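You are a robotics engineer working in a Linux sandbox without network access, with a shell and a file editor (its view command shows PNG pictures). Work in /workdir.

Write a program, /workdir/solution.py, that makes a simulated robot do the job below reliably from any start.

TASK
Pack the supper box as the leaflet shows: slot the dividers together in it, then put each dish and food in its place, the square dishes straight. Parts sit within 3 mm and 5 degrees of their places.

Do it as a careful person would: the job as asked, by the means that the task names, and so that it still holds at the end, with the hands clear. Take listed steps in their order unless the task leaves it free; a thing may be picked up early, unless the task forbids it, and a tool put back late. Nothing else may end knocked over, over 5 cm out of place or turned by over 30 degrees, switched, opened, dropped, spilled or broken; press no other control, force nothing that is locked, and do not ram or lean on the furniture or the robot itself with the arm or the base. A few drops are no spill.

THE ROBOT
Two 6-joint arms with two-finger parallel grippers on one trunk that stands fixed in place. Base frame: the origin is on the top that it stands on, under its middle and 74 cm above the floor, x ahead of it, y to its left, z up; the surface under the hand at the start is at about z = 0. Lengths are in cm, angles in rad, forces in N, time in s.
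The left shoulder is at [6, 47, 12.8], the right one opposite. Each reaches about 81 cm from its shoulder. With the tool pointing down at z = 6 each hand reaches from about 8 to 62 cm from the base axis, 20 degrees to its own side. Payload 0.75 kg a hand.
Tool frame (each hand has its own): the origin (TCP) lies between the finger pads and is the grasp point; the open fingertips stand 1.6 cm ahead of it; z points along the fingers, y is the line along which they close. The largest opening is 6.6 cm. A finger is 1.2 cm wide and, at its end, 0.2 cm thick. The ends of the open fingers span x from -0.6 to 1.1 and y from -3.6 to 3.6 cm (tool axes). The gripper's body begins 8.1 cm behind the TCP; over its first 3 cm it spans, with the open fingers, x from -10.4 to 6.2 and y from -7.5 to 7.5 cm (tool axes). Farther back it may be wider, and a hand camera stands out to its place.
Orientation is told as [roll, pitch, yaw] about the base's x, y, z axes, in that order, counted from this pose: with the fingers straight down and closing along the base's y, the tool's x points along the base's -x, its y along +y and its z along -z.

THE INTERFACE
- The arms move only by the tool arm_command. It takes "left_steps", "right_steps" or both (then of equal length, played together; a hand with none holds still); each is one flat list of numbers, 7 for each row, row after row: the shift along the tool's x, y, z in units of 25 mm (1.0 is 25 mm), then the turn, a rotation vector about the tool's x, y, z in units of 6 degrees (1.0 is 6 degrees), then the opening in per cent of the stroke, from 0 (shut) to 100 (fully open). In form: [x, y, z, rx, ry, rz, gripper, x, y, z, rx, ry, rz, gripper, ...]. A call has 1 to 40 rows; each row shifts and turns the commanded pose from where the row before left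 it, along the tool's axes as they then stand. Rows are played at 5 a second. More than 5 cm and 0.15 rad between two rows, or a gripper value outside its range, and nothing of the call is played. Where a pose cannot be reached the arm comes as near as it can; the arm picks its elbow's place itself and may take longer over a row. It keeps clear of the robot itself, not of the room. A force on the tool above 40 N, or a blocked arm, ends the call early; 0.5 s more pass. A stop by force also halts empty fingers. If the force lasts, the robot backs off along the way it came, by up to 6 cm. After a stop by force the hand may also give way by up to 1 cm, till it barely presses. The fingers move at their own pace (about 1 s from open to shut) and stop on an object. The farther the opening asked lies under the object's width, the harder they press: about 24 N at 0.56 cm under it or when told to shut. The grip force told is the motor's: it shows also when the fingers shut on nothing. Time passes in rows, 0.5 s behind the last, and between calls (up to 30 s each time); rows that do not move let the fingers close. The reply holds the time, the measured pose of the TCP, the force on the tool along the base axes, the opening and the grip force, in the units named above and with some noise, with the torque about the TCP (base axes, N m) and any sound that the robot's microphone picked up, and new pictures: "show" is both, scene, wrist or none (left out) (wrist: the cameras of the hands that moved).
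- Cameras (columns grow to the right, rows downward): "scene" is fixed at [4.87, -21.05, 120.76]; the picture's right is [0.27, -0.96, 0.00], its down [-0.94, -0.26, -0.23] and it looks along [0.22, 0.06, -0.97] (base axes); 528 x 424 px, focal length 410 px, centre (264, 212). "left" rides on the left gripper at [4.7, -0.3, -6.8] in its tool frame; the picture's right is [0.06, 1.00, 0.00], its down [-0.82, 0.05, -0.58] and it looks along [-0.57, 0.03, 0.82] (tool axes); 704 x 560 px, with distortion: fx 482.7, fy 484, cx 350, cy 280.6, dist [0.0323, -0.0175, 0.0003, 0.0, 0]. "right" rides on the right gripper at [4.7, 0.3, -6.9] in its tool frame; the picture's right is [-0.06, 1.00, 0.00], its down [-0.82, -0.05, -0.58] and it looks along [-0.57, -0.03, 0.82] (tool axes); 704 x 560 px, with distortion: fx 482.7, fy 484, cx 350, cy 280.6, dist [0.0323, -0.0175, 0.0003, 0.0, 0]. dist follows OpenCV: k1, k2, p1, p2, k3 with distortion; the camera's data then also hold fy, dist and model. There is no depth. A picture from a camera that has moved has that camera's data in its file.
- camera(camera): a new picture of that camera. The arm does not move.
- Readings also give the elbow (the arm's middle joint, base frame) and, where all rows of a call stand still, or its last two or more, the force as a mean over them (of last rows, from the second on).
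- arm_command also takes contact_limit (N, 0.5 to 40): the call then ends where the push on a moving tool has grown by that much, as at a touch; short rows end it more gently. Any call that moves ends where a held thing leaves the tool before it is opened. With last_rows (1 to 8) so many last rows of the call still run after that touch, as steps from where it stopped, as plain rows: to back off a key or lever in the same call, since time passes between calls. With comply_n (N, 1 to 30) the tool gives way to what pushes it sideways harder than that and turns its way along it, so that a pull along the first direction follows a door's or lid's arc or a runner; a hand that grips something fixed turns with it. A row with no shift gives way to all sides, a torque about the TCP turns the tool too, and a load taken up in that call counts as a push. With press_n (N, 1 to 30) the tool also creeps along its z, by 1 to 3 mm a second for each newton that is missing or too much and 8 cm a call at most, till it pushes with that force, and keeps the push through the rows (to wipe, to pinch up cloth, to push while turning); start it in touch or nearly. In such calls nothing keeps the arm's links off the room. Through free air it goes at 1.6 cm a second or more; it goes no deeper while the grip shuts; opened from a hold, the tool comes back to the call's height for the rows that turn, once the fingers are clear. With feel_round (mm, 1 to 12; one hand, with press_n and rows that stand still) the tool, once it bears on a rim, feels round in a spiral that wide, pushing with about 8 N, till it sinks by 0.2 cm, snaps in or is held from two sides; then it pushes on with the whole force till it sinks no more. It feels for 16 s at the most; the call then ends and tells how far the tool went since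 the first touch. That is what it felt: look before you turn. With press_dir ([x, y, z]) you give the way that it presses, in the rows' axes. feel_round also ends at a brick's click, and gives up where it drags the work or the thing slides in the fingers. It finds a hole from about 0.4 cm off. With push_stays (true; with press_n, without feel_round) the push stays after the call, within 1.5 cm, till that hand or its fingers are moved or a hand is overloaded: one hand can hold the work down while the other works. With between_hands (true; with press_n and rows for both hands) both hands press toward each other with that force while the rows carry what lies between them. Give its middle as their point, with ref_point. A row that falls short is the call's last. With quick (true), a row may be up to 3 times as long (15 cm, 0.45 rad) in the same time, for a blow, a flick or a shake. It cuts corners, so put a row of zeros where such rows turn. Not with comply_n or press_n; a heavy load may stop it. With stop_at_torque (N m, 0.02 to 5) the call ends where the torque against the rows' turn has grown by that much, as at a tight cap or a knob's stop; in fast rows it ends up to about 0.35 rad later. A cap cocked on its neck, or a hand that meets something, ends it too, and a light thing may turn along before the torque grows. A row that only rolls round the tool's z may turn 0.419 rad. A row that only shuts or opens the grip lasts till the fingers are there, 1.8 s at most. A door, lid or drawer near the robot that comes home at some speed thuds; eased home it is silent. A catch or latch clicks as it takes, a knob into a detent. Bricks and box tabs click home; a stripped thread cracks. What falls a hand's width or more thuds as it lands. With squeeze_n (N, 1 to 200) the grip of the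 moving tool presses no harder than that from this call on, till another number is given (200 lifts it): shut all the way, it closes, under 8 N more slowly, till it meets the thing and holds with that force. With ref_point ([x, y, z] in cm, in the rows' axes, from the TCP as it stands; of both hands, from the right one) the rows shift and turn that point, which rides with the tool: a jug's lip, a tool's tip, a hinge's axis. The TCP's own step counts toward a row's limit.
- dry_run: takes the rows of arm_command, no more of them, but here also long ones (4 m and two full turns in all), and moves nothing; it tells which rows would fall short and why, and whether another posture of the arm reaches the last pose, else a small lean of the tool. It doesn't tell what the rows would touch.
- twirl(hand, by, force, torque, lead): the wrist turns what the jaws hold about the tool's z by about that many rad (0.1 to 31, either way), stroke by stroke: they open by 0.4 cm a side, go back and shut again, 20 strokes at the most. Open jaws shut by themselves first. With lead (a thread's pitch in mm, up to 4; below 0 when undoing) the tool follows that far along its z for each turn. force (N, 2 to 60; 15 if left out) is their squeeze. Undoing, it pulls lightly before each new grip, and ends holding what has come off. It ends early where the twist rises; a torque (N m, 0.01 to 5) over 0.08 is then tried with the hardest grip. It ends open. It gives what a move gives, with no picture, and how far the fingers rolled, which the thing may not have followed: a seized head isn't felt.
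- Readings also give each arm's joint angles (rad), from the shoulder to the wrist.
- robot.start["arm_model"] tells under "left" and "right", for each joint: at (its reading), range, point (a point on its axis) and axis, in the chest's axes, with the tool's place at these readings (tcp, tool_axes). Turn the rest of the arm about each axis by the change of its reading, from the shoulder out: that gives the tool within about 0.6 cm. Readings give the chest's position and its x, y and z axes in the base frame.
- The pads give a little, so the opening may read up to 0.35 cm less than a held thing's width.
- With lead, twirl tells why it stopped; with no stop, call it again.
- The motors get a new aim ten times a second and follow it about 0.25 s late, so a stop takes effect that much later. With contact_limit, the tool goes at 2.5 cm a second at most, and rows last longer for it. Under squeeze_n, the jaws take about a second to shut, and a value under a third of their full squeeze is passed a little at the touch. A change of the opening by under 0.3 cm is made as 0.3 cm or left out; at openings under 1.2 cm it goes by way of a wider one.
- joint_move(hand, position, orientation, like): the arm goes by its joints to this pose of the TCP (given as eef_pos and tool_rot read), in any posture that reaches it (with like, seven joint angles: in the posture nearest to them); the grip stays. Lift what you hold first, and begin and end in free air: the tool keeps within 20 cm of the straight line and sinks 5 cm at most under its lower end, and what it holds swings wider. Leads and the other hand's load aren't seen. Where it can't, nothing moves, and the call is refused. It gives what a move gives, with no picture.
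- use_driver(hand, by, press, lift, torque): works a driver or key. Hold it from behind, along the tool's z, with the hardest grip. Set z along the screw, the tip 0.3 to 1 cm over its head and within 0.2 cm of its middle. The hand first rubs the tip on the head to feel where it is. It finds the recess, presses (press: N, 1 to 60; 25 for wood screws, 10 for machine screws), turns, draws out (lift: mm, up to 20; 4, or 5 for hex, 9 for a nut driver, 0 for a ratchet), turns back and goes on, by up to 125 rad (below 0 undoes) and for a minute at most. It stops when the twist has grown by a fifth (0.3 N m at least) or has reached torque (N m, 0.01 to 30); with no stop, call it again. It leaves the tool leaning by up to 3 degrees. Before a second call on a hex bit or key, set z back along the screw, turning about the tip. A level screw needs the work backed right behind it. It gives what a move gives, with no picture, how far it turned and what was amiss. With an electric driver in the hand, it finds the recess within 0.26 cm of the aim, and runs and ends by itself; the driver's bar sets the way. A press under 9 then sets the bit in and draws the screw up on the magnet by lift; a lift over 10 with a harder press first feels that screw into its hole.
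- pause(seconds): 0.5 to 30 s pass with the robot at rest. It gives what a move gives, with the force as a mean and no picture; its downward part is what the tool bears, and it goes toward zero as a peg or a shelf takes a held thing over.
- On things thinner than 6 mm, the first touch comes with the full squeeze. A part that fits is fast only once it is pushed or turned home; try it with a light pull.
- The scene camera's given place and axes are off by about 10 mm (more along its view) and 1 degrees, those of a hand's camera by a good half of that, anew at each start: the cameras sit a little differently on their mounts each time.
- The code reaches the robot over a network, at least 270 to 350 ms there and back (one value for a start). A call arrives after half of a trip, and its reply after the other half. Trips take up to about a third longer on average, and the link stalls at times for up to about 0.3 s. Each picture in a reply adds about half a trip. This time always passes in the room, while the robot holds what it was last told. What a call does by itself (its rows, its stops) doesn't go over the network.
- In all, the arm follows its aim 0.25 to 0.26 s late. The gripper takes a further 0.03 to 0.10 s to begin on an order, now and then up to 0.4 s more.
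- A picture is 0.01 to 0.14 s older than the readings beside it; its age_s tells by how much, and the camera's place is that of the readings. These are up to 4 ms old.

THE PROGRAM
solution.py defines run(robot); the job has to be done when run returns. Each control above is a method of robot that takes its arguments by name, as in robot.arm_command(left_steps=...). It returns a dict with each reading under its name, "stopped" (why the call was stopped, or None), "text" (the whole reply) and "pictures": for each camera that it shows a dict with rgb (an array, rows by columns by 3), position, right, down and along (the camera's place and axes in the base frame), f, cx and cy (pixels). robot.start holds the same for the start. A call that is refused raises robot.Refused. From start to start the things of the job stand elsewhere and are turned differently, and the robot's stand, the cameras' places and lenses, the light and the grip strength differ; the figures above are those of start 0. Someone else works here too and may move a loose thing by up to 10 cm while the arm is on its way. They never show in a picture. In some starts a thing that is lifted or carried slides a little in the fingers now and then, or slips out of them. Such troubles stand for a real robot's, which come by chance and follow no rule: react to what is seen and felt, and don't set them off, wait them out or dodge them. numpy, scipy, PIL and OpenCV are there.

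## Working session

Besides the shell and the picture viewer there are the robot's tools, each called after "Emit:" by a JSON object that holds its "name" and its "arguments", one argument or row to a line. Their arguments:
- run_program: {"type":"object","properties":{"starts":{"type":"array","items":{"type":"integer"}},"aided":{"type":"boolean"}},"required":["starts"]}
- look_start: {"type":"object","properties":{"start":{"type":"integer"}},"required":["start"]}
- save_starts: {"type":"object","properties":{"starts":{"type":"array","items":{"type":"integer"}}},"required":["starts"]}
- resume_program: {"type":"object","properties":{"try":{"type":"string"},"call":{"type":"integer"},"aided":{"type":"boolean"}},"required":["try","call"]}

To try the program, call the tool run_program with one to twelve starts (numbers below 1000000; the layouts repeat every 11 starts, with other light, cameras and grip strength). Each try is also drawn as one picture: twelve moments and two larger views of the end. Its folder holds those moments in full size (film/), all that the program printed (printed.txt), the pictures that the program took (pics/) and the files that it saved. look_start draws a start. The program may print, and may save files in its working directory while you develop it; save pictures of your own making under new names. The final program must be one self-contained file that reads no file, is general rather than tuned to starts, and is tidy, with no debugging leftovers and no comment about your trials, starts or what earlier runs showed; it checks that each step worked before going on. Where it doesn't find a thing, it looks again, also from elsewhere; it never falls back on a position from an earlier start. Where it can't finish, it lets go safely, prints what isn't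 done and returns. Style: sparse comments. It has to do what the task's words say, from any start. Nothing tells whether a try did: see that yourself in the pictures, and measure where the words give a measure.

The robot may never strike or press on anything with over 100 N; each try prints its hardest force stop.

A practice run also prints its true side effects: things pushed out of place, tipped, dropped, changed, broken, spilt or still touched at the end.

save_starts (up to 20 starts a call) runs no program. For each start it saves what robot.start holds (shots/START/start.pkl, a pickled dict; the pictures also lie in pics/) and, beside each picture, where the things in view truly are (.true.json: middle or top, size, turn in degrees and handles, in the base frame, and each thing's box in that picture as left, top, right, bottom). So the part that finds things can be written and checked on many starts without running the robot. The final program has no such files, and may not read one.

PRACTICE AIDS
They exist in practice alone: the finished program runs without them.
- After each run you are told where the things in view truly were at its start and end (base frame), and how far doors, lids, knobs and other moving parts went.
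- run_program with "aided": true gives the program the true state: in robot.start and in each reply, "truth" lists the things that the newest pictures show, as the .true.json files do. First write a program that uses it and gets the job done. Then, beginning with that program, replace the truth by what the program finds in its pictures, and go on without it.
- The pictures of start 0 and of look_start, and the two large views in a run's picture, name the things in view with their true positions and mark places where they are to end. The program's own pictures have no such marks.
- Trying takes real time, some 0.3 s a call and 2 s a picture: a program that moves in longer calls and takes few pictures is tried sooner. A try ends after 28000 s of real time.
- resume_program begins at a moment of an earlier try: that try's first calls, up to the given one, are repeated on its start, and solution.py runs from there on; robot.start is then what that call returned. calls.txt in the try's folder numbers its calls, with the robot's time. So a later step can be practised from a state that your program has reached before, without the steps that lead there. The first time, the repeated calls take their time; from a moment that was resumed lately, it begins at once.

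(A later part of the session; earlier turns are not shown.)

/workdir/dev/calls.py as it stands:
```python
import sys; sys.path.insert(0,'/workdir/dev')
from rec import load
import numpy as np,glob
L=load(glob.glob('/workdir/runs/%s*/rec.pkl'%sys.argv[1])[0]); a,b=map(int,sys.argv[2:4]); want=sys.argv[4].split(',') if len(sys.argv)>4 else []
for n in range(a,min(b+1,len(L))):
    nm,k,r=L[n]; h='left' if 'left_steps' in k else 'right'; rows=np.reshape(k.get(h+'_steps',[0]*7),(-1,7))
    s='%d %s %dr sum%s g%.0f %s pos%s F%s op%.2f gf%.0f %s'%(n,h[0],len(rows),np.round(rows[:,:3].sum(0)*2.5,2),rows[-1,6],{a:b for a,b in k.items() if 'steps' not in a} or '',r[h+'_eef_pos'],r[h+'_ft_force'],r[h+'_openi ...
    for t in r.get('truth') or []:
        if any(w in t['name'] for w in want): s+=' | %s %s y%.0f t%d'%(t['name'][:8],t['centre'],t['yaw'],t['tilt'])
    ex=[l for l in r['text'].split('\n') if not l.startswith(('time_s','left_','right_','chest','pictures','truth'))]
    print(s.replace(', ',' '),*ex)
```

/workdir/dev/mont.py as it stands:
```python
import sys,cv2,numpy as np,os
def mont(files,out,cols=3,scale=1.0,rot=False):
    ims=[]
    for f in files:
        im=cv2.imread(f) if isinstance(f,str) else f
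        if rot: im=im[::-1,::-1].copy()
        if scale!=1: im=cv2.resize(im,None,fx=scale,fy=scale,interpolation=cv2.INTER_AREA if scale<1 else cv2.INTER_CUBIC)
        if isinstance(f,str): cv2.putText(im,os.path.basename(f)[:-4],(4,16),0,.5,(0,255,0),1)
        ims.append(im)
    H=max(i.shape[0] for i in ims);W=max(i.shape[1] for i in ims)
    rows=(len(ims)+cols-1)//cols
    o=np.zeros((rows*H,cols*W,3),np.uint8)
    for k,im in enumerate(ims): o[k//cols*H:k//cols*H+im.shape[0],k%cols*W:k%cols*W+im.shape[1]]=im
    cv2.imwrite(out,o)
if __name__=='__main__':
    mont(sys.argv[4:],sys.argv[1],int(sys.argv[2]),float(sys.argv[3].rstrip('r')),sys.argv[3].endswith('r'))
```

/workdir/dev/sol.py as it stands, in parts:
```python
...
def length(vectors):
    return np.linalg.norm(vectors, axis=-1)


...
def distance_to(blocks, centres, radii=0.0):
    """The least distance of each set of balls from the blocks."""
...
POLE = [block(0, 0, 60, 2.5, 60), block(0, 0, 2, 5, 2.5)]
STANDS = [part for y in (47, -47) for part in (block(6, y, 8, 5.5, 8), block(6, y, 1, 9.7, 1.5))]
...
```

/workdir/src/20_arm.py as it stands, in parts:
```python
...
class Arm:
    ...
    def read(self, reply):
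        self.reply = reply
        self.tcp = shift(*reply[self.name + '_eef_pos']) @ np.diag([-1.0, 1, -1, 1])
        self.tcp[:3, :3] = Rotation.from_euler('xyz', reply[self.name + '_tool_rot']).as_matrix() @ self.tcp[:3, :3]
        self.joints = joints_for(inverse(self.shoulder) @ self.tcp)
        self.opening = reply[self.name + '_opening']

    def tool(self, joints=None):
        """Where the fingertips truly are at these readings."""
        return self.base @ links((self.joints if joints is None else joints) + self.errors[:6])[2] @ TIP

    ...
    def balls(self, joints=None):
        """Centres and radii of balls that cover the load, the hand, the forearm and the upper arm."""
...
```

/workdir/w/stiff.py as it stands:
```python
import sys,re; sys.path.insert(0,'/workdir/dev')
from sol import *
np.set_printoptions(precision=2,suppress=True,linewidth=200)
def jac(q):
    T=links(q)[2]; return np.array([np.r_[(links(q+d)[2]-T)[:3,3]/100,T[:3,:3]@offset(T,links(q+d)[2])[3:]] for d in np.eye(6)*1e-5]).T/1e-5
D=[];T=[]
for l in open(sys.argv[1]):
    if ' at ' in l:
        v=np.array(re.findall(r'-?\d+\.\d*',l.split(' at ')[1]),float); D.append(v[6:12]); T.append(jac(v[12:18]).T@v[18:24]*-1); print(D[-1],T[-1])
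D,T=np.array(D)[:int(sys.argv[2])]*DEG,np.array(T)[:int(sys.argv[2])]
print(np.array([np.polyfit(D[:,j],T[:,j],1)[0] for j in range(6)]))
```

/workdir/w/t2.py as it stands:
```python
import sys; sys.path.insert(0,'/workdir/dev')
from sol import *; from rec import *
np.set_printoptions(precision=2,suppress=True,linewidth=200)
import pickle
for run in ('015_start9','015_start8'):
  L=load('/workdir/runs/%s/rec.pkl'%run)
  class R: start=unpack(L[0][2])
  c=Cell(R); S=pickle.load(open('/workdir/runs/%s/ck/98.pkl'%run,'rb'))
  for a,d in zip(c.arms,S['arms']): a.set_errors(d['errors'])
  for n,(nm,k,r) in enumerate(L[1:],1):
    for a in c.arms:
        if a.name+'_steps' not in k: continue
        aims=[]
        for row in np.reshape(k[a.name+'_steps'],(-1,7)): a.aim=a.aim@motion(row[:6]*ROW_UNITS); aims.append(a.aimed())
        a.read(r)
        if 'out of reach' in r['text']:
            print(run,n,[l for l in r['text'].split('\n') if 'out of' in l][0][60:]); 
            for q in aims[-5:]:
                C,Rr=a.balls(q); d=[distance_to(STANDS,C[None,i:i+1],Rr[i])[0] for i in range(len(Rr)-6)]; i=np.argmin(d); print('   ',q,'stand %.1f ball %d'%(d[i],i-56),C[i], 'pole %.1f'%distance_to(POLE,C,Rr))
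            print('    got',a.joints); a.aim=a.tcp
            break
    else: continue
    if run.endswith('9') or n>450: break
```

```bash
cd /workdir && python3 dev/calls.py 018_start8 8 60 long | sed 's/left joints.*//;s/right joints.*//' | cut -c1-150; python3 w/stiff.py runs/018_start8/log.txt 11 | head -12; python3 w/stiff.py runs/018_start8/log.txt 11 | tail -1
```

```text
8 l 4r sum[-0.38  0.08 -0.04] g0  pos[22.74 7.41 8.65] F[-0.6 -1.1 1.0] op0.49 gf33  | long div [23.0 7.1 6.9] y-6 t1 
9 l 4r sum[ 0.19 -0.12  0.08] g0  pos[22.87 7.44 8.63] F[0.1 -1.0 1.7] op0.49 gf33  | long div [23.1 7.1 6.9] y-6 t1 
10 l 4r sum[-0.45  0.05  1.48] g0  pos[22.9 7.46 7.31] F[-1.4 2.7 9.0] op0.49 gf33  | long div [23.1 7.1 5.6] y-7 t1 
11 l 3r sum[-0.05 -0.13 -0.28] g0  pos[22.88 7.47 7.28] F[0.5 -0.3 5.6] op0.49 gf34  | long div [23.1 7.1 5.6] y-7 t1 
12 l 3r sum[-0.21 -0.17  0.34] g0  pos[22.85 7.5 7.25] F[0.4 -3.5 9.7] op0.49 gf33  | long div [23.1 7.2 5.5] y-7 t1 
13 l 3r sum[-0.22 -0.19  0.34] g0  pos[22.83 7.52 7.2] F[1.3 -3.1 10.3] op0.49 gf33  | long div [23.1 7.2 5.4] y-7 t2 
14 l 3r sum[-0.22 -0.18  0.36] g0  pos[22.81 7.55 7.11] F[2.5 -5.5 12.9] op0.49 gf33  | long div [23.0 7.2 5.4] y-7 t2 
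15 l 3r sum[-0.23 -0.19  0.39] g0  pos[22.82 7.59 6.98] F[2.2 -4.3 13.8] op0.49 gf33  | long div [23.0 7.2 5.2] y-7 t2 
16 l 3r sum[-0.21 -0.2   0.44] g0  pos[22.82 7.6 6.67] F[4.9 -8.5 13.4] op0.49 gf33  | long div [23.0 7.2 4.9] y-7 t2 
17 l 3r sum[-0.08 -0.01  0.29] g0  pos[22.83 7.6 6.34] F[4.5 -10.2 13.3] op0.49 gf33  | long div [23.0 7.2 4.6] y-7 t3 
18 l 3r sum[-0.26 -0.16  0.62] g0  pos[22.88 7.57 5.89] F[4.2 -8.8 16.2] op0.49 gf33  | long div [23.0 7.2 4.2] y-7 t4 
19 l 3r sum[-0.07  0.03  0.44] g0  pos[22.89 7.61 5.6] F[2.7 -7.2 16.2] op0.49 gf33  | long div [23.0 7.2 3.9] y-7 t4 
20 l 3r sum[ 1.4   1.29 -2.21] g0  pos[22.86 7.59 5.58] F[1.2 -2.2 -0.9] op0.49 gf33  | long div [23.0 7.2 3.9] y-7 t4 
21 l 2r sum[0. 0. 0.] g30 {'squeeze_n': 200} pos[22.81 7.54 5.61] F[0.3 -2.4 -0.1] op1.98 gf0  | long div [23.0 7.2 3.9] y-7 t4 
22 l 4r sum[ 1.24  0.34 -3.81] g30  pos[22.77 7.7 8.76] F[0.6 -0.5 -1.7] op1.98 gf0  | long div [23.0 7.2 3.9] y-7 t4 
23 r 1r sum[0. 0. 0.] g100 {'show': 'wrist'} pos[40.71 1.36 20.25] F[-1.7 -1.7 -0.9] op6.60 gf0  | long div [23.0 7.2 3.9] y-7 t4 
24 r 20r sum[-12.27 -26.91 -29.56] g100  pos[29.77 -47.0 25.37] F[1.3 0.3 2.3] op6.60 gf0  | long div [23.0 7.2 3.9] y-7 t4 
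25 l 12r sum[7.76 7.56 1.48] g0  pos[34.13 5.72 10.34] F[-2.6 4.2 -0.6] op0.00 gf26  | long div [23.0 7.2 3.9] y-7 t4 
26 l 3r sum[ 0.18 -0.19  2.41] g0  pos[34.1 5.7 8.48] F[0.2 -0.7 2.0] op0.00 gf26  | long div [23.0 7.2 3.9] y-7 t4 
27 l 3r sum[0.09 0.04 1.  ] g0  pos[34.07 5.74 7.55] F[1.6 -0.1 1.7] op0.00 gf26  | long div [23.0 7.2 3.9] y-7 t4 
28 l 3r sum[-0.16 -0.15 -0.3 ] g0  pos[34.07 5.75 7.5] F[1.0 -0.8 0.6] op0.00 gf26  | long div [23.0 7.2 3.9] y-7 t4 
29 l 3r sum[ 0.11 -0.1   0.48] g0  pos[33.95 5.91 6.98] F[-0.9 1.8 0.7] op0.00 gf26  | long div [23.0 7.2 3.9] y-7 t4 
30 l 3r sum[ 0.23 -0.23  0.94] g0  pos[33.81 6.14 6.36] F[-0.2 -0.2 2.8] op0.00 gf26  | long div [23.0 7.2 3.9] y-7 t4 
31 l 3r sum[ 0.28 -0.25  1.04] g0  pos[33.8 6.14 6.11] F[2.4 -4.1 9.5] op0.00 gf25  | long div [23.0 7.2 3.8] y-7 t5 
32 l 3r sum[ 0.09 -0.11  0.67] g0  pos[33.85 6.16 5.85] F[0.8 -2.3 13.7] op0.00 gf26  | long div [23.0 7.2 3.6] y-7 t5 
33 l 3r sum[0.02 0.05 0.26] g0  pos[33.85 6.16 5.85] F[0.7 -0.7 17.6] op0.00 gf26  | long div [23.0 7.2 3.6] y-7 t5 
34 l 3r sum[0. 0. 0.] g0  pos[33.85 6.16 5.85] F[0.3 -1.7 17.9] op0.00 gf26  | long div [23.0 7.2 3.6] y-7 t5 
35 l 3r sum[-0.54  0.53 -2.28] g0  pos[33.83 6.13 5.85] F[-0.9 0.4 0.0] op0.00 gf26  | long div [23.0 7.2 3.6] y-7 t5 
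36 l 4r sum[-0.05  0.17 -3.85] g0  pos[33.74 6.19 8.46] F[-0.1 -0.3 -2.3] op0.00 gf26  | long div [23.0 7.2 3.6] y-7 t5 
37 l 6r sum[  0.22 -21.75  -1.18] g0  pos[12.44 8.39 10.11] F[0.9 -4.7 0.6] op0.00 gf26  | long div [23.0 7.2 3.6] y-7 t5 
38 l 5r sum[ 0.07 -0.01  5.12] g0  pos[12.34 8.49 6.32] F[-2.1 2.1 9.0] op0.00 gf26  | long div [23.0 7.2 2.9] y-7 t2 
39 l 3r sum[-0.13  0.14  1.15] g0  pos[12.32 8.51 5.49] F[-3.0 7.1 18.7] op0.00 gf26  | long div [23.1 7.2 2.4] y-7 t1 
40 l 3r sum[ 0.08 -0.26 -0.64] g0  pos[12.31 8.51 5.49] F[-0.8 -3.0 7.0] op0.00 gf25  | long div [23.1 7.2 2.4] y-7 t1 
41 l 3r sum[ 0.15 -0.06  0.29] g0  pos[12.31 8.51 5.49] F[-1.1 -0.8 11.8] op0.00 gf26  | long div [23.1 7.2 2.4] y-7 t1 
42 l 3r sum[ 0.16 -0.05  0.29] g0  pos[12.32 8.52 5.49] F[0.7 -1.9 13.4] op0.00 gf25  | long div [23.1 7.2 2.4] y-7 t1 
43 l 3r sum[ 0.17 -0.04  0.29] g0  pos[12.32 8.55 5.49] F[-0.2 -1.2 17.5] op0.00 gf26  | long div [23.1 7.2 2.4] y-7 t0 
44 l 3r sum[ 0.19 -0.06  0.29] g0  pos[12.32 8.56 5.49] F[-1.1 -0.7 20.2] op0.00 gf25  | long div [23.1 7.2 2.4] y-7 t0 
45 l 3r sum[ 0.01 -0.    0.  ] g0  pos[12.33 8.58 5.48] F[0.0 -0.9 19.4] op0.00 gf26  | long div [23.1 7.2 2.4] y-7 t0 
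46 l 3r sum[0.02 0.01 0.01] g0  pos[12.33 8.59 5.48] F[0.6 -2.7 18.8] op0.00 gf26  | long div [23.1 7.2 2.4] y-7 t0 
47 l 3r sum[-0.82  0.28 -1.55] g0  pos[12.33 8.59 5.48] F[-0.5 -0.6 0.8] op0.00 gf26  | long div [23.1 7.2 2.4] y-7 t0 
48 l 4r sum[-0.24  0.2  -3.96] g0  pos[12.45 8.7 8.47] F[-0.3 -0.6 -3.3] op0.00 gf26  | long div [23.1 7.2 2.4] y-7 t0 
49 l 2r sum[0. 0. 0.] g30 {'squeeze_n': 200} pos[12.51 8.62 8.63] F[0.0 -1.0 -1.3] op2.01 gf0  | long div [23.1 7.2 2.4] y-7 t0 
50 r 1r sum[0. 0. 0.] g100 {'show': 'wrist'} pos[29.58 -47.09 25.19] F[0.8 -0.6 -0.4] op6.60 gf0  | long div [23.1 7.2 2.4] y-7 t0 
[ 0.06  0.57  0.81 -0.33 -0.87 -0.46] [ 0.07  3.56  1.49 -0.47 -0.62 -0.03]
[-0.06  0.17  0.82 -0.32 -0.31 -0.42] [-0.12  2.37  1.7  -0.47  0.08 -0.05]
[-0.    0.52  0.96 -0.55 -0.23 -0.27] [ 0.38  4.37  3.99 -0.62  0.83  0.03]
[-0.    0.76  1.28 -0.65 -0.27 -0.04] [ 0.03  4.53  4.03 -0.57  0.76 -0.02]
[-0.05  1.09  1.4  -0.65 -0.06 -0.11] [ 0.02  5.85  5.71 -0.87  1.36 -0.05]
[-0.07  1.37  1.59 -0.81  0.06 -0.06] [-0.11  6.36  5.76 -0.96  1.3   0.02]
[-0.07  1.53  1.66 -0.94  0.47 -0.11] [-0.46  6.46  7.17 -1.15  2.13  0.04]
[-0.1   1.25  2.08 -0.74 -0.07 -0.18] [-0.02  6.43  7.57 -0.99  2.39  0.02]
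[-0.14  1.52  2.08 -0.94  0.47 -0.13] [-0.15  7.55  7.84 -1.14  2.04  0.01]
[-0.08  1.85  1.88 -1.03  0.43 -0.17] [ 0.16  7.45  7.21 -1.03  1.7   0.01]
[-0.05 -0.44  0.34 -0.14 -0.28 -0.31] [-0.09 -0.31  0.48  0.08  0.39 -0.01]
[ 0.21  0.21  1.   -0.02 -0.64 -0.08] [-0.61  0.8   0.65 -0.3   0.08 -0.02]
[ 99.27 196.45 258.95  69.68 113.32   5.2 ]
```

```bash
cd /workdir && export OMP_NUM_THREADS=1 && python3 - <<'E'
s=open('w/t2.py').read()
s=s.replace("""            for q in aims[-5:]:
                C,Rr=a.balls(q); d=[distance_to(STANDS,C[None,i:i+1],Rr[i])[0] for i in range(len(Rr)-6)]; i=np.argmin(d); print('   ',q,'stand %.1f ball %d'%(d[i],i-56),C[i], 'pole %.1f'%distance_to(POLE,C,Rr))
""","""            for q in [a.joints]:
                C,Rr=a.balls(q); d=[distance_to(POLE,C[None,i:i+1],Rr[i])[0] for i in range(len(Rr))]; i=np.argmin(d); D=length(C[:-12,None]-C[-6:])-Rr[:-12,None]-4.5; j=np.unravel_index(D.argmin(),D.shape)
                print('   ',q,'pole %.1f ball %d'%(d[i],i-56),C[i],'tool',a.tool()[:3,3],'own %.1f'%D.min(),j[0]-56,j[1])
""").replace("print('    got',a.joints); ","")
open('w/t2.py','w').write(s)
E
python3 w/t2.py; python3 dev/mont.py w/a.png 2 1 runs/018_start8/film/$(ls runs/018_start8/film | head -1) shots/7/pics/000_scene.png; ls runs/018_start8/film
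```

```text
015_start9 60 w 16 (row 16: the arm would meet the robot's body; short by 0.2 cm and 0.087 rad)
    [ 1.14 -0.17  2.44 -0.31  1.64  1.19] pole 40.3 ball 22 [ 5.9  47.46 17.63] tool [14.87 53.02  9.54] own 4.8 -2 0
015_start8 280 ow 24 (row 24: the arm would meet the robot's body; short by 0.5 cm and 0.017 rad)
    [ 2.24  0.25  1.3  -0.89  1.69 -1.89] pole 4.9 ball -42 [-3.81 -6.32 28.84] tool [-6.18 -4.22 27.76] own 18.1 4 5
015_start8 355 ow 22 (row 22: the arm would meet the robot's body; short by 1.8 cm and 0.052 rad)
    [ 2.16  0.11  1.23 -0.51  1.52  2.94] pole 5.1 ball -48 [-6.68 -3.67 33.66] tool [-9.87 -4.34 30.89] own 16.2 11 5
015_start8 366 ow 22 (row 22: the arm would meet the robot's body; short by 2.7 cm and 0.07 rad)
    [ 2.09  0.1   1.31 -0.48  1.47  2.91] pole 2.8 ball -49 [-4.69 -2.43 30.28] tool [-7.55 -3.76 28.75] own 16.7 11 5
015_start8 409 ow 15 (row 15: the arm would meet the robot's body; short by 0.4 cm and 0.017 rad)
    [ 2.27  0.31  1.13 -0.88  1.64 -2.41] pole 5.3 ball -35 [-7.48 -2.29 31.79] tool [-10.36  -1.5   29.95] own 18.1 11 5
015_start8 457 ow 17 (row 17: the arm would meet the robot's body; short by 0.6 cm and 0.017 rad)
    [ 2.21  0.18  1.32 -0.79  1.47 -2.65] pole 3.7 ball -35 [-5.85 -1.9  30.43] tool [-8.74 -2.07 28.44] own 18.1 11 5
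00_298s.png
01_315s.png
02_315s.png
03_332s.png
04_332s.png
05_351s.png
06_351s.png
07_371s.png
08_371s.png
09_391s.png
10_391s.png
11_393s.png
```

```bash
cd /workdir; wc -l src/*.py dev/*.py; cat src/10_geometry.py src/20_arm.py
```

```text
   139 src/10_geometry.py
   185 src/20_arm.py
   200 src/30_view.py
    96 src/40_box.py
   223 src/50_things.py
   169 src/60_motion.py
   189 src/70_job.py
   245 src/80_packer.py
    21 src/90_run.py
    40 dev/ba1.py
    34 dev/base0.py
    11 dev/calls.py
    11 dev/crop.py
    33 dev/data.py
     3 dev/ed.py
    59 dev/fing.py
    98 dev/fit0.py
    41 dev/fitshape.py
    69 dev/harness.py
    15 dev/jit.py
    58 dev/kin.py
    71 dev/model0.py
    16 dev/mont.py
    15 dev/plot.py
    42 dev/rec.py
    14 dev/shapes0.py
    14 dev/show.py
  1471 dev/sol.py
    15 dev/tspot.py
    22 dev/tspot2.py
  3619 total
"""Packs the supper box: dividers, then dishes, then foods, as the leaflet shows.

Each arm first calibrates its joints and its camera on the rim of the box. Things are then
found by colour, located by fitting their outlines, and checked after they are put down.
Lengths are in cm, angles in rad, poses are 4 x 4 matrices; the table top is z = 0.
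"""
import functools
import itertools
from dataclasses import dataclass, field

import cv2
import numpy as np
from scipy.spatial.transform import Rotation

DEG = np.pi / 180
X, Y, Z = range(3)


class Trouble(Exception):
    """A step did not work out."""


# ---------------------------------------------------------------- geometry

def first(pair):
    return pair[0]


def shift(x=0.0, y=0.0, z=0.0):
    pose = np.eye(4)
    pose[:3, 3] = x, y, z
    return pose


def turn(axis, angle):
    """Rotation about a coordinate axis, for one angle or an array of them."""
    i, j = (axis + 1) % 3, (axis + 2) % 3
    pose = np.zeros(np.shape(angle) + (4, 4))
    pose[..., axis, axis] = pose[..., 3, 3] = 1
    pose[..., i, i] = pose[..., j, j] = np.cos(angle)
    pose[..., j, i] = np.sin(angle)
    pose[..., i, j] = -pose[..., j, i]
    return pose


def motion(step):
    """The pose of a shift and a rotation vector."""
    pose = shift(*step[:3])
    pose[:3, :3] = cv2.Rodrigues(np.array(step[3:], float))[0]
    return pose


def inverse(pose):
    return np.linalg.inv(pose)


def offset(start, end):
    """The shift and rotation vector that lead from start to end, in the axes of start."""
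    step = inverse(start) @ end
    return np.r_[step[:3, 3], Rotation.from_matrix(step[:3, :3]).as_rotvec()]


def moved(pose, points):
    return points @ np.swapaxes(pose[..., :3, :3], -1, -2) + pose[..., None, :3, 3]


def flat(x, y, yaw, z=0.0):
    return shift(x, y, z) @ turn(Z, yaw)


def heading(pose):
    return np.arctan2(pose[1, 0], pose[0, 0])


def level(pose):
    return flat(*pose[:2, 3], heading(pose))


def lean(pose):
    return np.arccos(np.clip(pose[2, 2], -1, 1))


def length(vectors):
    return np.linalg.norm(vectors, axis=-1)


def unit(vectors):
    return vectors / np.maximum(length(vectors), 1e-9)[..., None]


def grid(*axes):
    return np.array(list(itertools.product(*axes)), float)


def corners(size):
    return grid(*[(-s / 2, s / 2) for s in size])


def carried(pose, blocks):
    return [(pose @ at, half) for at, half in blocks]


def block(x, y, z, *half):
    """A box from its middle and three half sizes, or an upright cylinder from a radius and a half height."""
    return shift(x, y, z), np.array(half, float)


def distance_to(blocks, centres, radii=0.0):
    """The least distance of each set of balls from the blocks."""
    least = np.full(centres.shape[:-2], np.inf)
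    for pose, half in blocks:
        local = np.abs(moved(inverse(pose), centres))
        beyond = (local if len(half) == 3 else np.stack([length(local[..., :2]), local[..., 2]], -1)) - half
        least = np.minimum(least, (length(np.maximum(beyond, 0)) + np.minimum(beyond.max(-1), 0) - radii).min(-1))
    return least


def blocked(blocks, eyes, points):
    """For each eye and point, whether a block lies between them."""
    hit = np.zeros(np.broadcast_shapes(eyes.shape, points.shape)[:-1], bool)
    for pose, half in blocks:
        half = half if len(half) == 3 else half[[0, 0, 1]] * [0.9, 0.9, 1]
        start, end = moved(inverse(pose), eyes), moved(inverse(pose), points)
        times = (np.array([-half, half]).reshape(2, *[1] * hit.ndim, 3) - start) / (end - start + 1e-9)
        hit |= np.maximum(times.min(0).max(-1), 0) < np.minimum(times.max(0).min(-1), 0.99)
    return hit


def robust_fit(misses, start, spread, tolerance, rounds=5):
    """Gauss-Newton with Cauchy weights and a prior of the given widths about zero."""
    values = np.array(start, float)
    for _ in range(rounds):
        errors = misses(values)
        slopes = np.array([misses(values + step) - errors for step in np.diag(spread) * 1e-4]) * 1e4
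        weighted = slopes / (tolerance ** 2 + errors ** 2)
        values -= spread * np.linalg.solve(weighted @ slopes.T + np.eye(len(values)),
                                           weighted @ errors + values / spread)
    return values


# ---------------------------------------------------------------- arm

# The tool frame used here has its origin between the fingertips.
TIP = shift(0.36, 0, 1.55)
UPPER_ARM, FOREARM, WRIST = (5.96, 0, 30.0), 30.0, 19.97
JOINT_LOW = np.array([-2.9, -1.3, 0.42, -1.6, 0.25, -2.95])
JOINT_HIGH = np.array([2.9, 1.16, 2.75, 1.6, 2.1, 2.95])
DEAD_BAND = np.array([0.13, 0.7, 0.4, 0.1, 0.12, 0.06]) * DEG
ROW_UNITS = np.array([2.5] * 3 + [6 * DEG] * 3)
FULL_OPENING = 6.6
PARKED = np.array([0.0, -0.55, 2.0, 0.0, 1.45, 0.0])

# One finger as cross-sections: z, least and most x, inner and outer y from the pad.
FINGER = np.array([[0.0, -0.51, 0.5, 0.0, 0.17], [-5.2, -2.37, 1.52, 0.51, 2.47],
                   [-6.0, -2.7, 2.2, 0.58, 2.6], [-7.2, -3.15, 2.55, 0.65, 2.7]])
# Rail, camera, motor and bracket of the gripper as balls: x, y, z, radius.
GRIPPER = np.array([(-0.4, y, -11.8, 2.6) for y in np.linspace(-5.8, 5.8, 5)]
                   + [(-0.4, y, -8.8, 2.2) for y in (-4.4, -2, 2, 4.4)]
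                   + [(4.8, 0, -9.4, 1.4), (2.6, 0, -10.2, 1.2), (-8.2, 0, -14.6, 3.2), (-4.5, 0, -15.5, 2.2),
                      (-0.4, 0, -15.5, 3.4), (-0.4, 0, -19, 3.6), (-0.4, 0, -22, 4.2)])


def links(joints):
    """Upper arm, forearm and TCP as seen from the shoulder."""
    q = np.moveaxis(joints, -1, 0)
    upper = turn(Z, q[0]) @ turn(Y, q[1])
    fore = upper @ shift(*UPPER_ARM) @ turn(Y, q[2])
    tcp = fore @ shift(z=FOREARM) @ turn(Z, q[3]) @ turn(Y, q[4]) @ turn(Z, q[5]) @ shift(z=WRIST)
    return upper, fore, tcp


def joints_for(tcp):
    wrist = tcp[..., :3, 3] - WRIST * tcp[..., :3, 2]
    upper, crook = np.hypot(UPPER_ARM[0], UPPER_ARM[2]), np.arctan2(UPPER_ARM[0], UPPER_ARM[2])
    bend = np.arccos(np.clip((length(wrist) ** 2 - upper ** 2 - FOREARM ** 2) / (2 * upper * FOREARM), -1, 1))
    waist = np.arctan2(wrist[..., 1], wrist[..., 0])
    shoulder = (np.arctan2(length(wrist[..., :2]), wrist[..., 2]) - crook
                - np.arctan2(FOREARM * np.sin(bend), upper + FOREARM * np.cos(bend)))
    rest = turn(Y, -shoulder - bend - crook) @ turn(Z, -waist) @ tcp
    return np.stack([waist, shoulder, bend + crook, np.arctan2(rest[..., 1, 2], rest[..., 0, 2]),
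                     np.arccos(np.clip(rest[..., 2, 2], -1, 1)), np.arctan2(rest[..., 2, 1], -rest[..., 2, 0])], -1)


def within_limits(joints):
    """Whether the joints are in range and the wrist is well off the waist's axis."""
    shoulder, elbow = joints[..., 1], joints[..., 2]
    reach = UPPER_ARM[0] * np.cos(shoulder) + UPPER_ARM[2] * np.sin(shoulder) + FOREARM * np.sin(shoulder + elbow)
    return ((joints > JOINT_LOW) & (joints < JOINT_HIGH)).all(-1) & (reach > 8)


def pointing(yaw, tilt=0.0):
    """Fingers down, then tipped about their closing axis toward the heading yaw."""
    return turn(Z, yaw) @ turn(Y, np.pi - tilt)


def finger_points(opening, sides, depths, across=2):
    x0, x1, y0, y1 = (np.interp(depths, -FINGER[:, 0], column) for column in FINGER.T[1:])
    return np.vstack([np.c_[x, side * (opening / 2 + y), -np.asarray(depths)]
                      for side in sides for x in np.linspace(x0, x1, across) for y in (y0, y1)])


def hand_balls(opening, fine=False):
    depths = np.r_[np.linspace(0, 4, 11), 5.2, 7.2] if fine else np.linspace(0, 7.2, 7)
    points = finger_points(opening, (1, -1), depths, 2 + fine)
    return np.vstack([points, GRIPPER[:, :3]]), np.r_[np.zeros(len(points)), GRIPPER[:, 3]]


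class Arm:
    """One arm with its camera. Its joints have friction, so each is led beyond its goal."""

    def __init__(self, robot, name):
        self.robot, self.name = robot, name
        self.shoulder = shift(6, 47 if name == 'left' else -47, 12.8)
        self.read(robot.start)
        picture = robot.start['pictures'][name]
        camera = shift(*picture['position'])
        camera[:3, :3] = Rotation.from_matrix(np.c_[picture['right'], picture['down'], picture['along']]).as_matrix()
        self.given_mount = inverse(self.tcp @ TIP) @ camera
        self.lens = np.array([[picture['f'], 0, picture['cx']], [0, picture['fy'], picture['cy']], [0, 0, 1]])
        self.size = picture['rgb'].shape[1::-1]
        self.undistortion = cv2.initUndistortRectifyMap(self.lens, np.array(picture['dist'], float), None,
                                                        self.lens, self.size, cv2.CV_32FC1)
        self.set_errors(np.zeros(18))
        self.aim, self.sag, self.way = self.tcp, np.zeros(6), np.zeros(6)
        self.jaws = self.opening
        self.held, self.hold, self.width = None, None, None
        self.gain = np.full(3, 1 / 150)

    def set_errors(self, errors):
        """Joint zeros, the stand and the camera mount, six numbers each."""
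        self.errors = errors
        self.base = self.shoulder @ motion(errors[6:12])
        self.mount = motion(errors[12:]) @ self.given_mount

    def read(self, reply):
        self.reply = reply
        self.tcp = shift(*reply[self.name + '_eef_pos']) @ np.diag([-1.0, 1, -1, 1])
        self.tcp[:3, :3] = Rotation.from_euler('xyz', reply[self.name + '_tool_rot']).as_matrix() @ self.tcp[:3, :3]
        self.joints = joints_for(inverse(self.shoulder) @ self.tcp)
        self.opening = reply[self.name + '_opening']

    def tool(self, joints=None):
        """Where the fingertips truly are at these readings."""
        return self.base @ links((self.joints if joints is None else joints) + self.errors[:6])[2] @ TIP

    def solve(self, tool):
        return joints_for(inverse(self.base) @ tool @ inverse(TIP)) - self.errors[:6]

    def balls(self, joints=None):
        """Centres and radii of balls that cover the load, the hand, the forearm and the upper arm."""
        upper, fore, tcp = (self.base @ link
                            for link in links((self.joints if joints is None else joints) + self.errors[:6]))
        along, (hand, radii) = np.linspace(0.15, 1, 6)[:, None], hand_balls(self.opening)
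        load = moved(self.hold, self.held.kind.hull) if self.held else np.zeros((0, 3))
        centres = np.concatenate([moved(tcp @ TIP, np.vstack([load, hand])),
                                  moved(fore, along * [0, 0, FOREARM]), moved(upper, along * UPPER_ARM)], -2)
        return centres, np.r_[np.zeros(len(load)), radii, np.full(12, 4.5)]

    def play(self, aims, **options):
        """Sends joint aims as rows."""
        rows = []
        for joints in aims:
            row = np.round(offset(self.aim, self.shoulder @ links(joints)[2]) / ROW_UNITS, 4)
            self.aim = self.aim @ motion(row * ROW_UNITS)
            rows.append([*row.tolist(), round(float(np.clip(self.jaws / FULL_OPENING, 0, 1)) * 100, 1)])
        for k in range(0, len(rows), 40):
            self.read(self.robot.arm_command(**{self.name + '_steps': sum(rows[k:k + 40], [])}, **options))
            if self.reply['stopped'] or 'out of reach' in self.reply['text']:
                self.aim, self.way = self.tcp, np.zeros(6)
                raise Trouble(f'the {self.name} arm was stopped ({self.reply["stopped"] or "out of reach"})')

    def aimed(self):
        return joints_for(inverse(self.shoulder) @ self.aim)

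    def follow(self, path, pace=3.5, learn=0.0, **options):
        """Goes through the joint positions of path at pace cm a row."""
        aims, here, last = [], self.joints, self.aimed()
        for goal in path:
            self.way = np.where(np.abs(goal - here) > 0.03 * DEG, np.sign(goal - here), self.way)
            here, aim = goal, goal + self.sag + self.way * DEAD_BAND
            steps = np.diff(links(np.linspace(last, aim, 21))[2], axis=0) * 20
            rows = max(length(steps[:, :3, 3]).max() / pace, length(steps[:, :3, :3].reshape(20, 9)).max() / 0.195)
            aims += list(np.linspace(last, aim, int(rows) + 2)[1:])
            last = aim
        self.play(aims, **options)
        self.sag = np.clip(self.sag + learn * (here - self.joints), -3 * DEG, 3 * DEG)

    def line(self, start, end):
        step = offset(start, end)
        parts = int(max(length(step[:3]) / 1.5, length(step[3:]) / 0.1)) + 1
        return self.solve(np.array([start @ motion(step * k / parts) for k in range(1, parts + 1)]))

    def slide(self, *tools, pace=1.2, learn=0.7, **options):
        """Goes through the tool poses on straight lines."""
        path = np.vstack([self.line(*pair) for pair in zip((self.tool(),) + tools, tools)])
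        if np.abs(np.diff(np.vstack([self.joints, path]), axis=0)).max() > 0.6:
            raise Trouble(f'the {self.name} arm has no straight way')
        self.follow(path, pace, learn, **options)

    def nudge(self, tool, **options):
        """Shifts the aim by what the hand lacks to tool, which leaves the friction in the joints as it is."""
        step = (self.shoulder @ links(self.solve(tool))[2] - self.tcp)[:3, 3]
        rows = int(length(step) / 0.5) + 1
        aims = np.array([shift(*step * k / rows) @ self.aim for k in range(1, rows + 1)])
        self.play(joints_for(inverse(self.shoulder) @ aims), **options)

    def settle(self, pose, hold, points, slack, tries=6):
        """Comes down until the points of a thing at hold in the hand are within slack of their places at pose."""
        tool = pose @ inverse(hold)
        for k in range(tries):
            self.slide(shift(z=0.4) @ tool, tool, learn=0.5 if k else 0.7)
            miss = moved(inverse(pose) @ self.tool() @ hold, points) - points
            note('settle', self.name, k, np.abs(miss).max(0))
            if (np.abs(miss) < np.multiply(slack, 1 + k / 6)).all():
                break

    def set_jaws(self, opening, squeeze=200):
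        self.jaws = opening
        self.play([self.aimed()] * 2, squeeze_n=squeeze)

    def picture(self):
        self.play([self.aimed()], show='wrist')
        return View(self, self.reply['pictures'][self.name]['rgb'])
```

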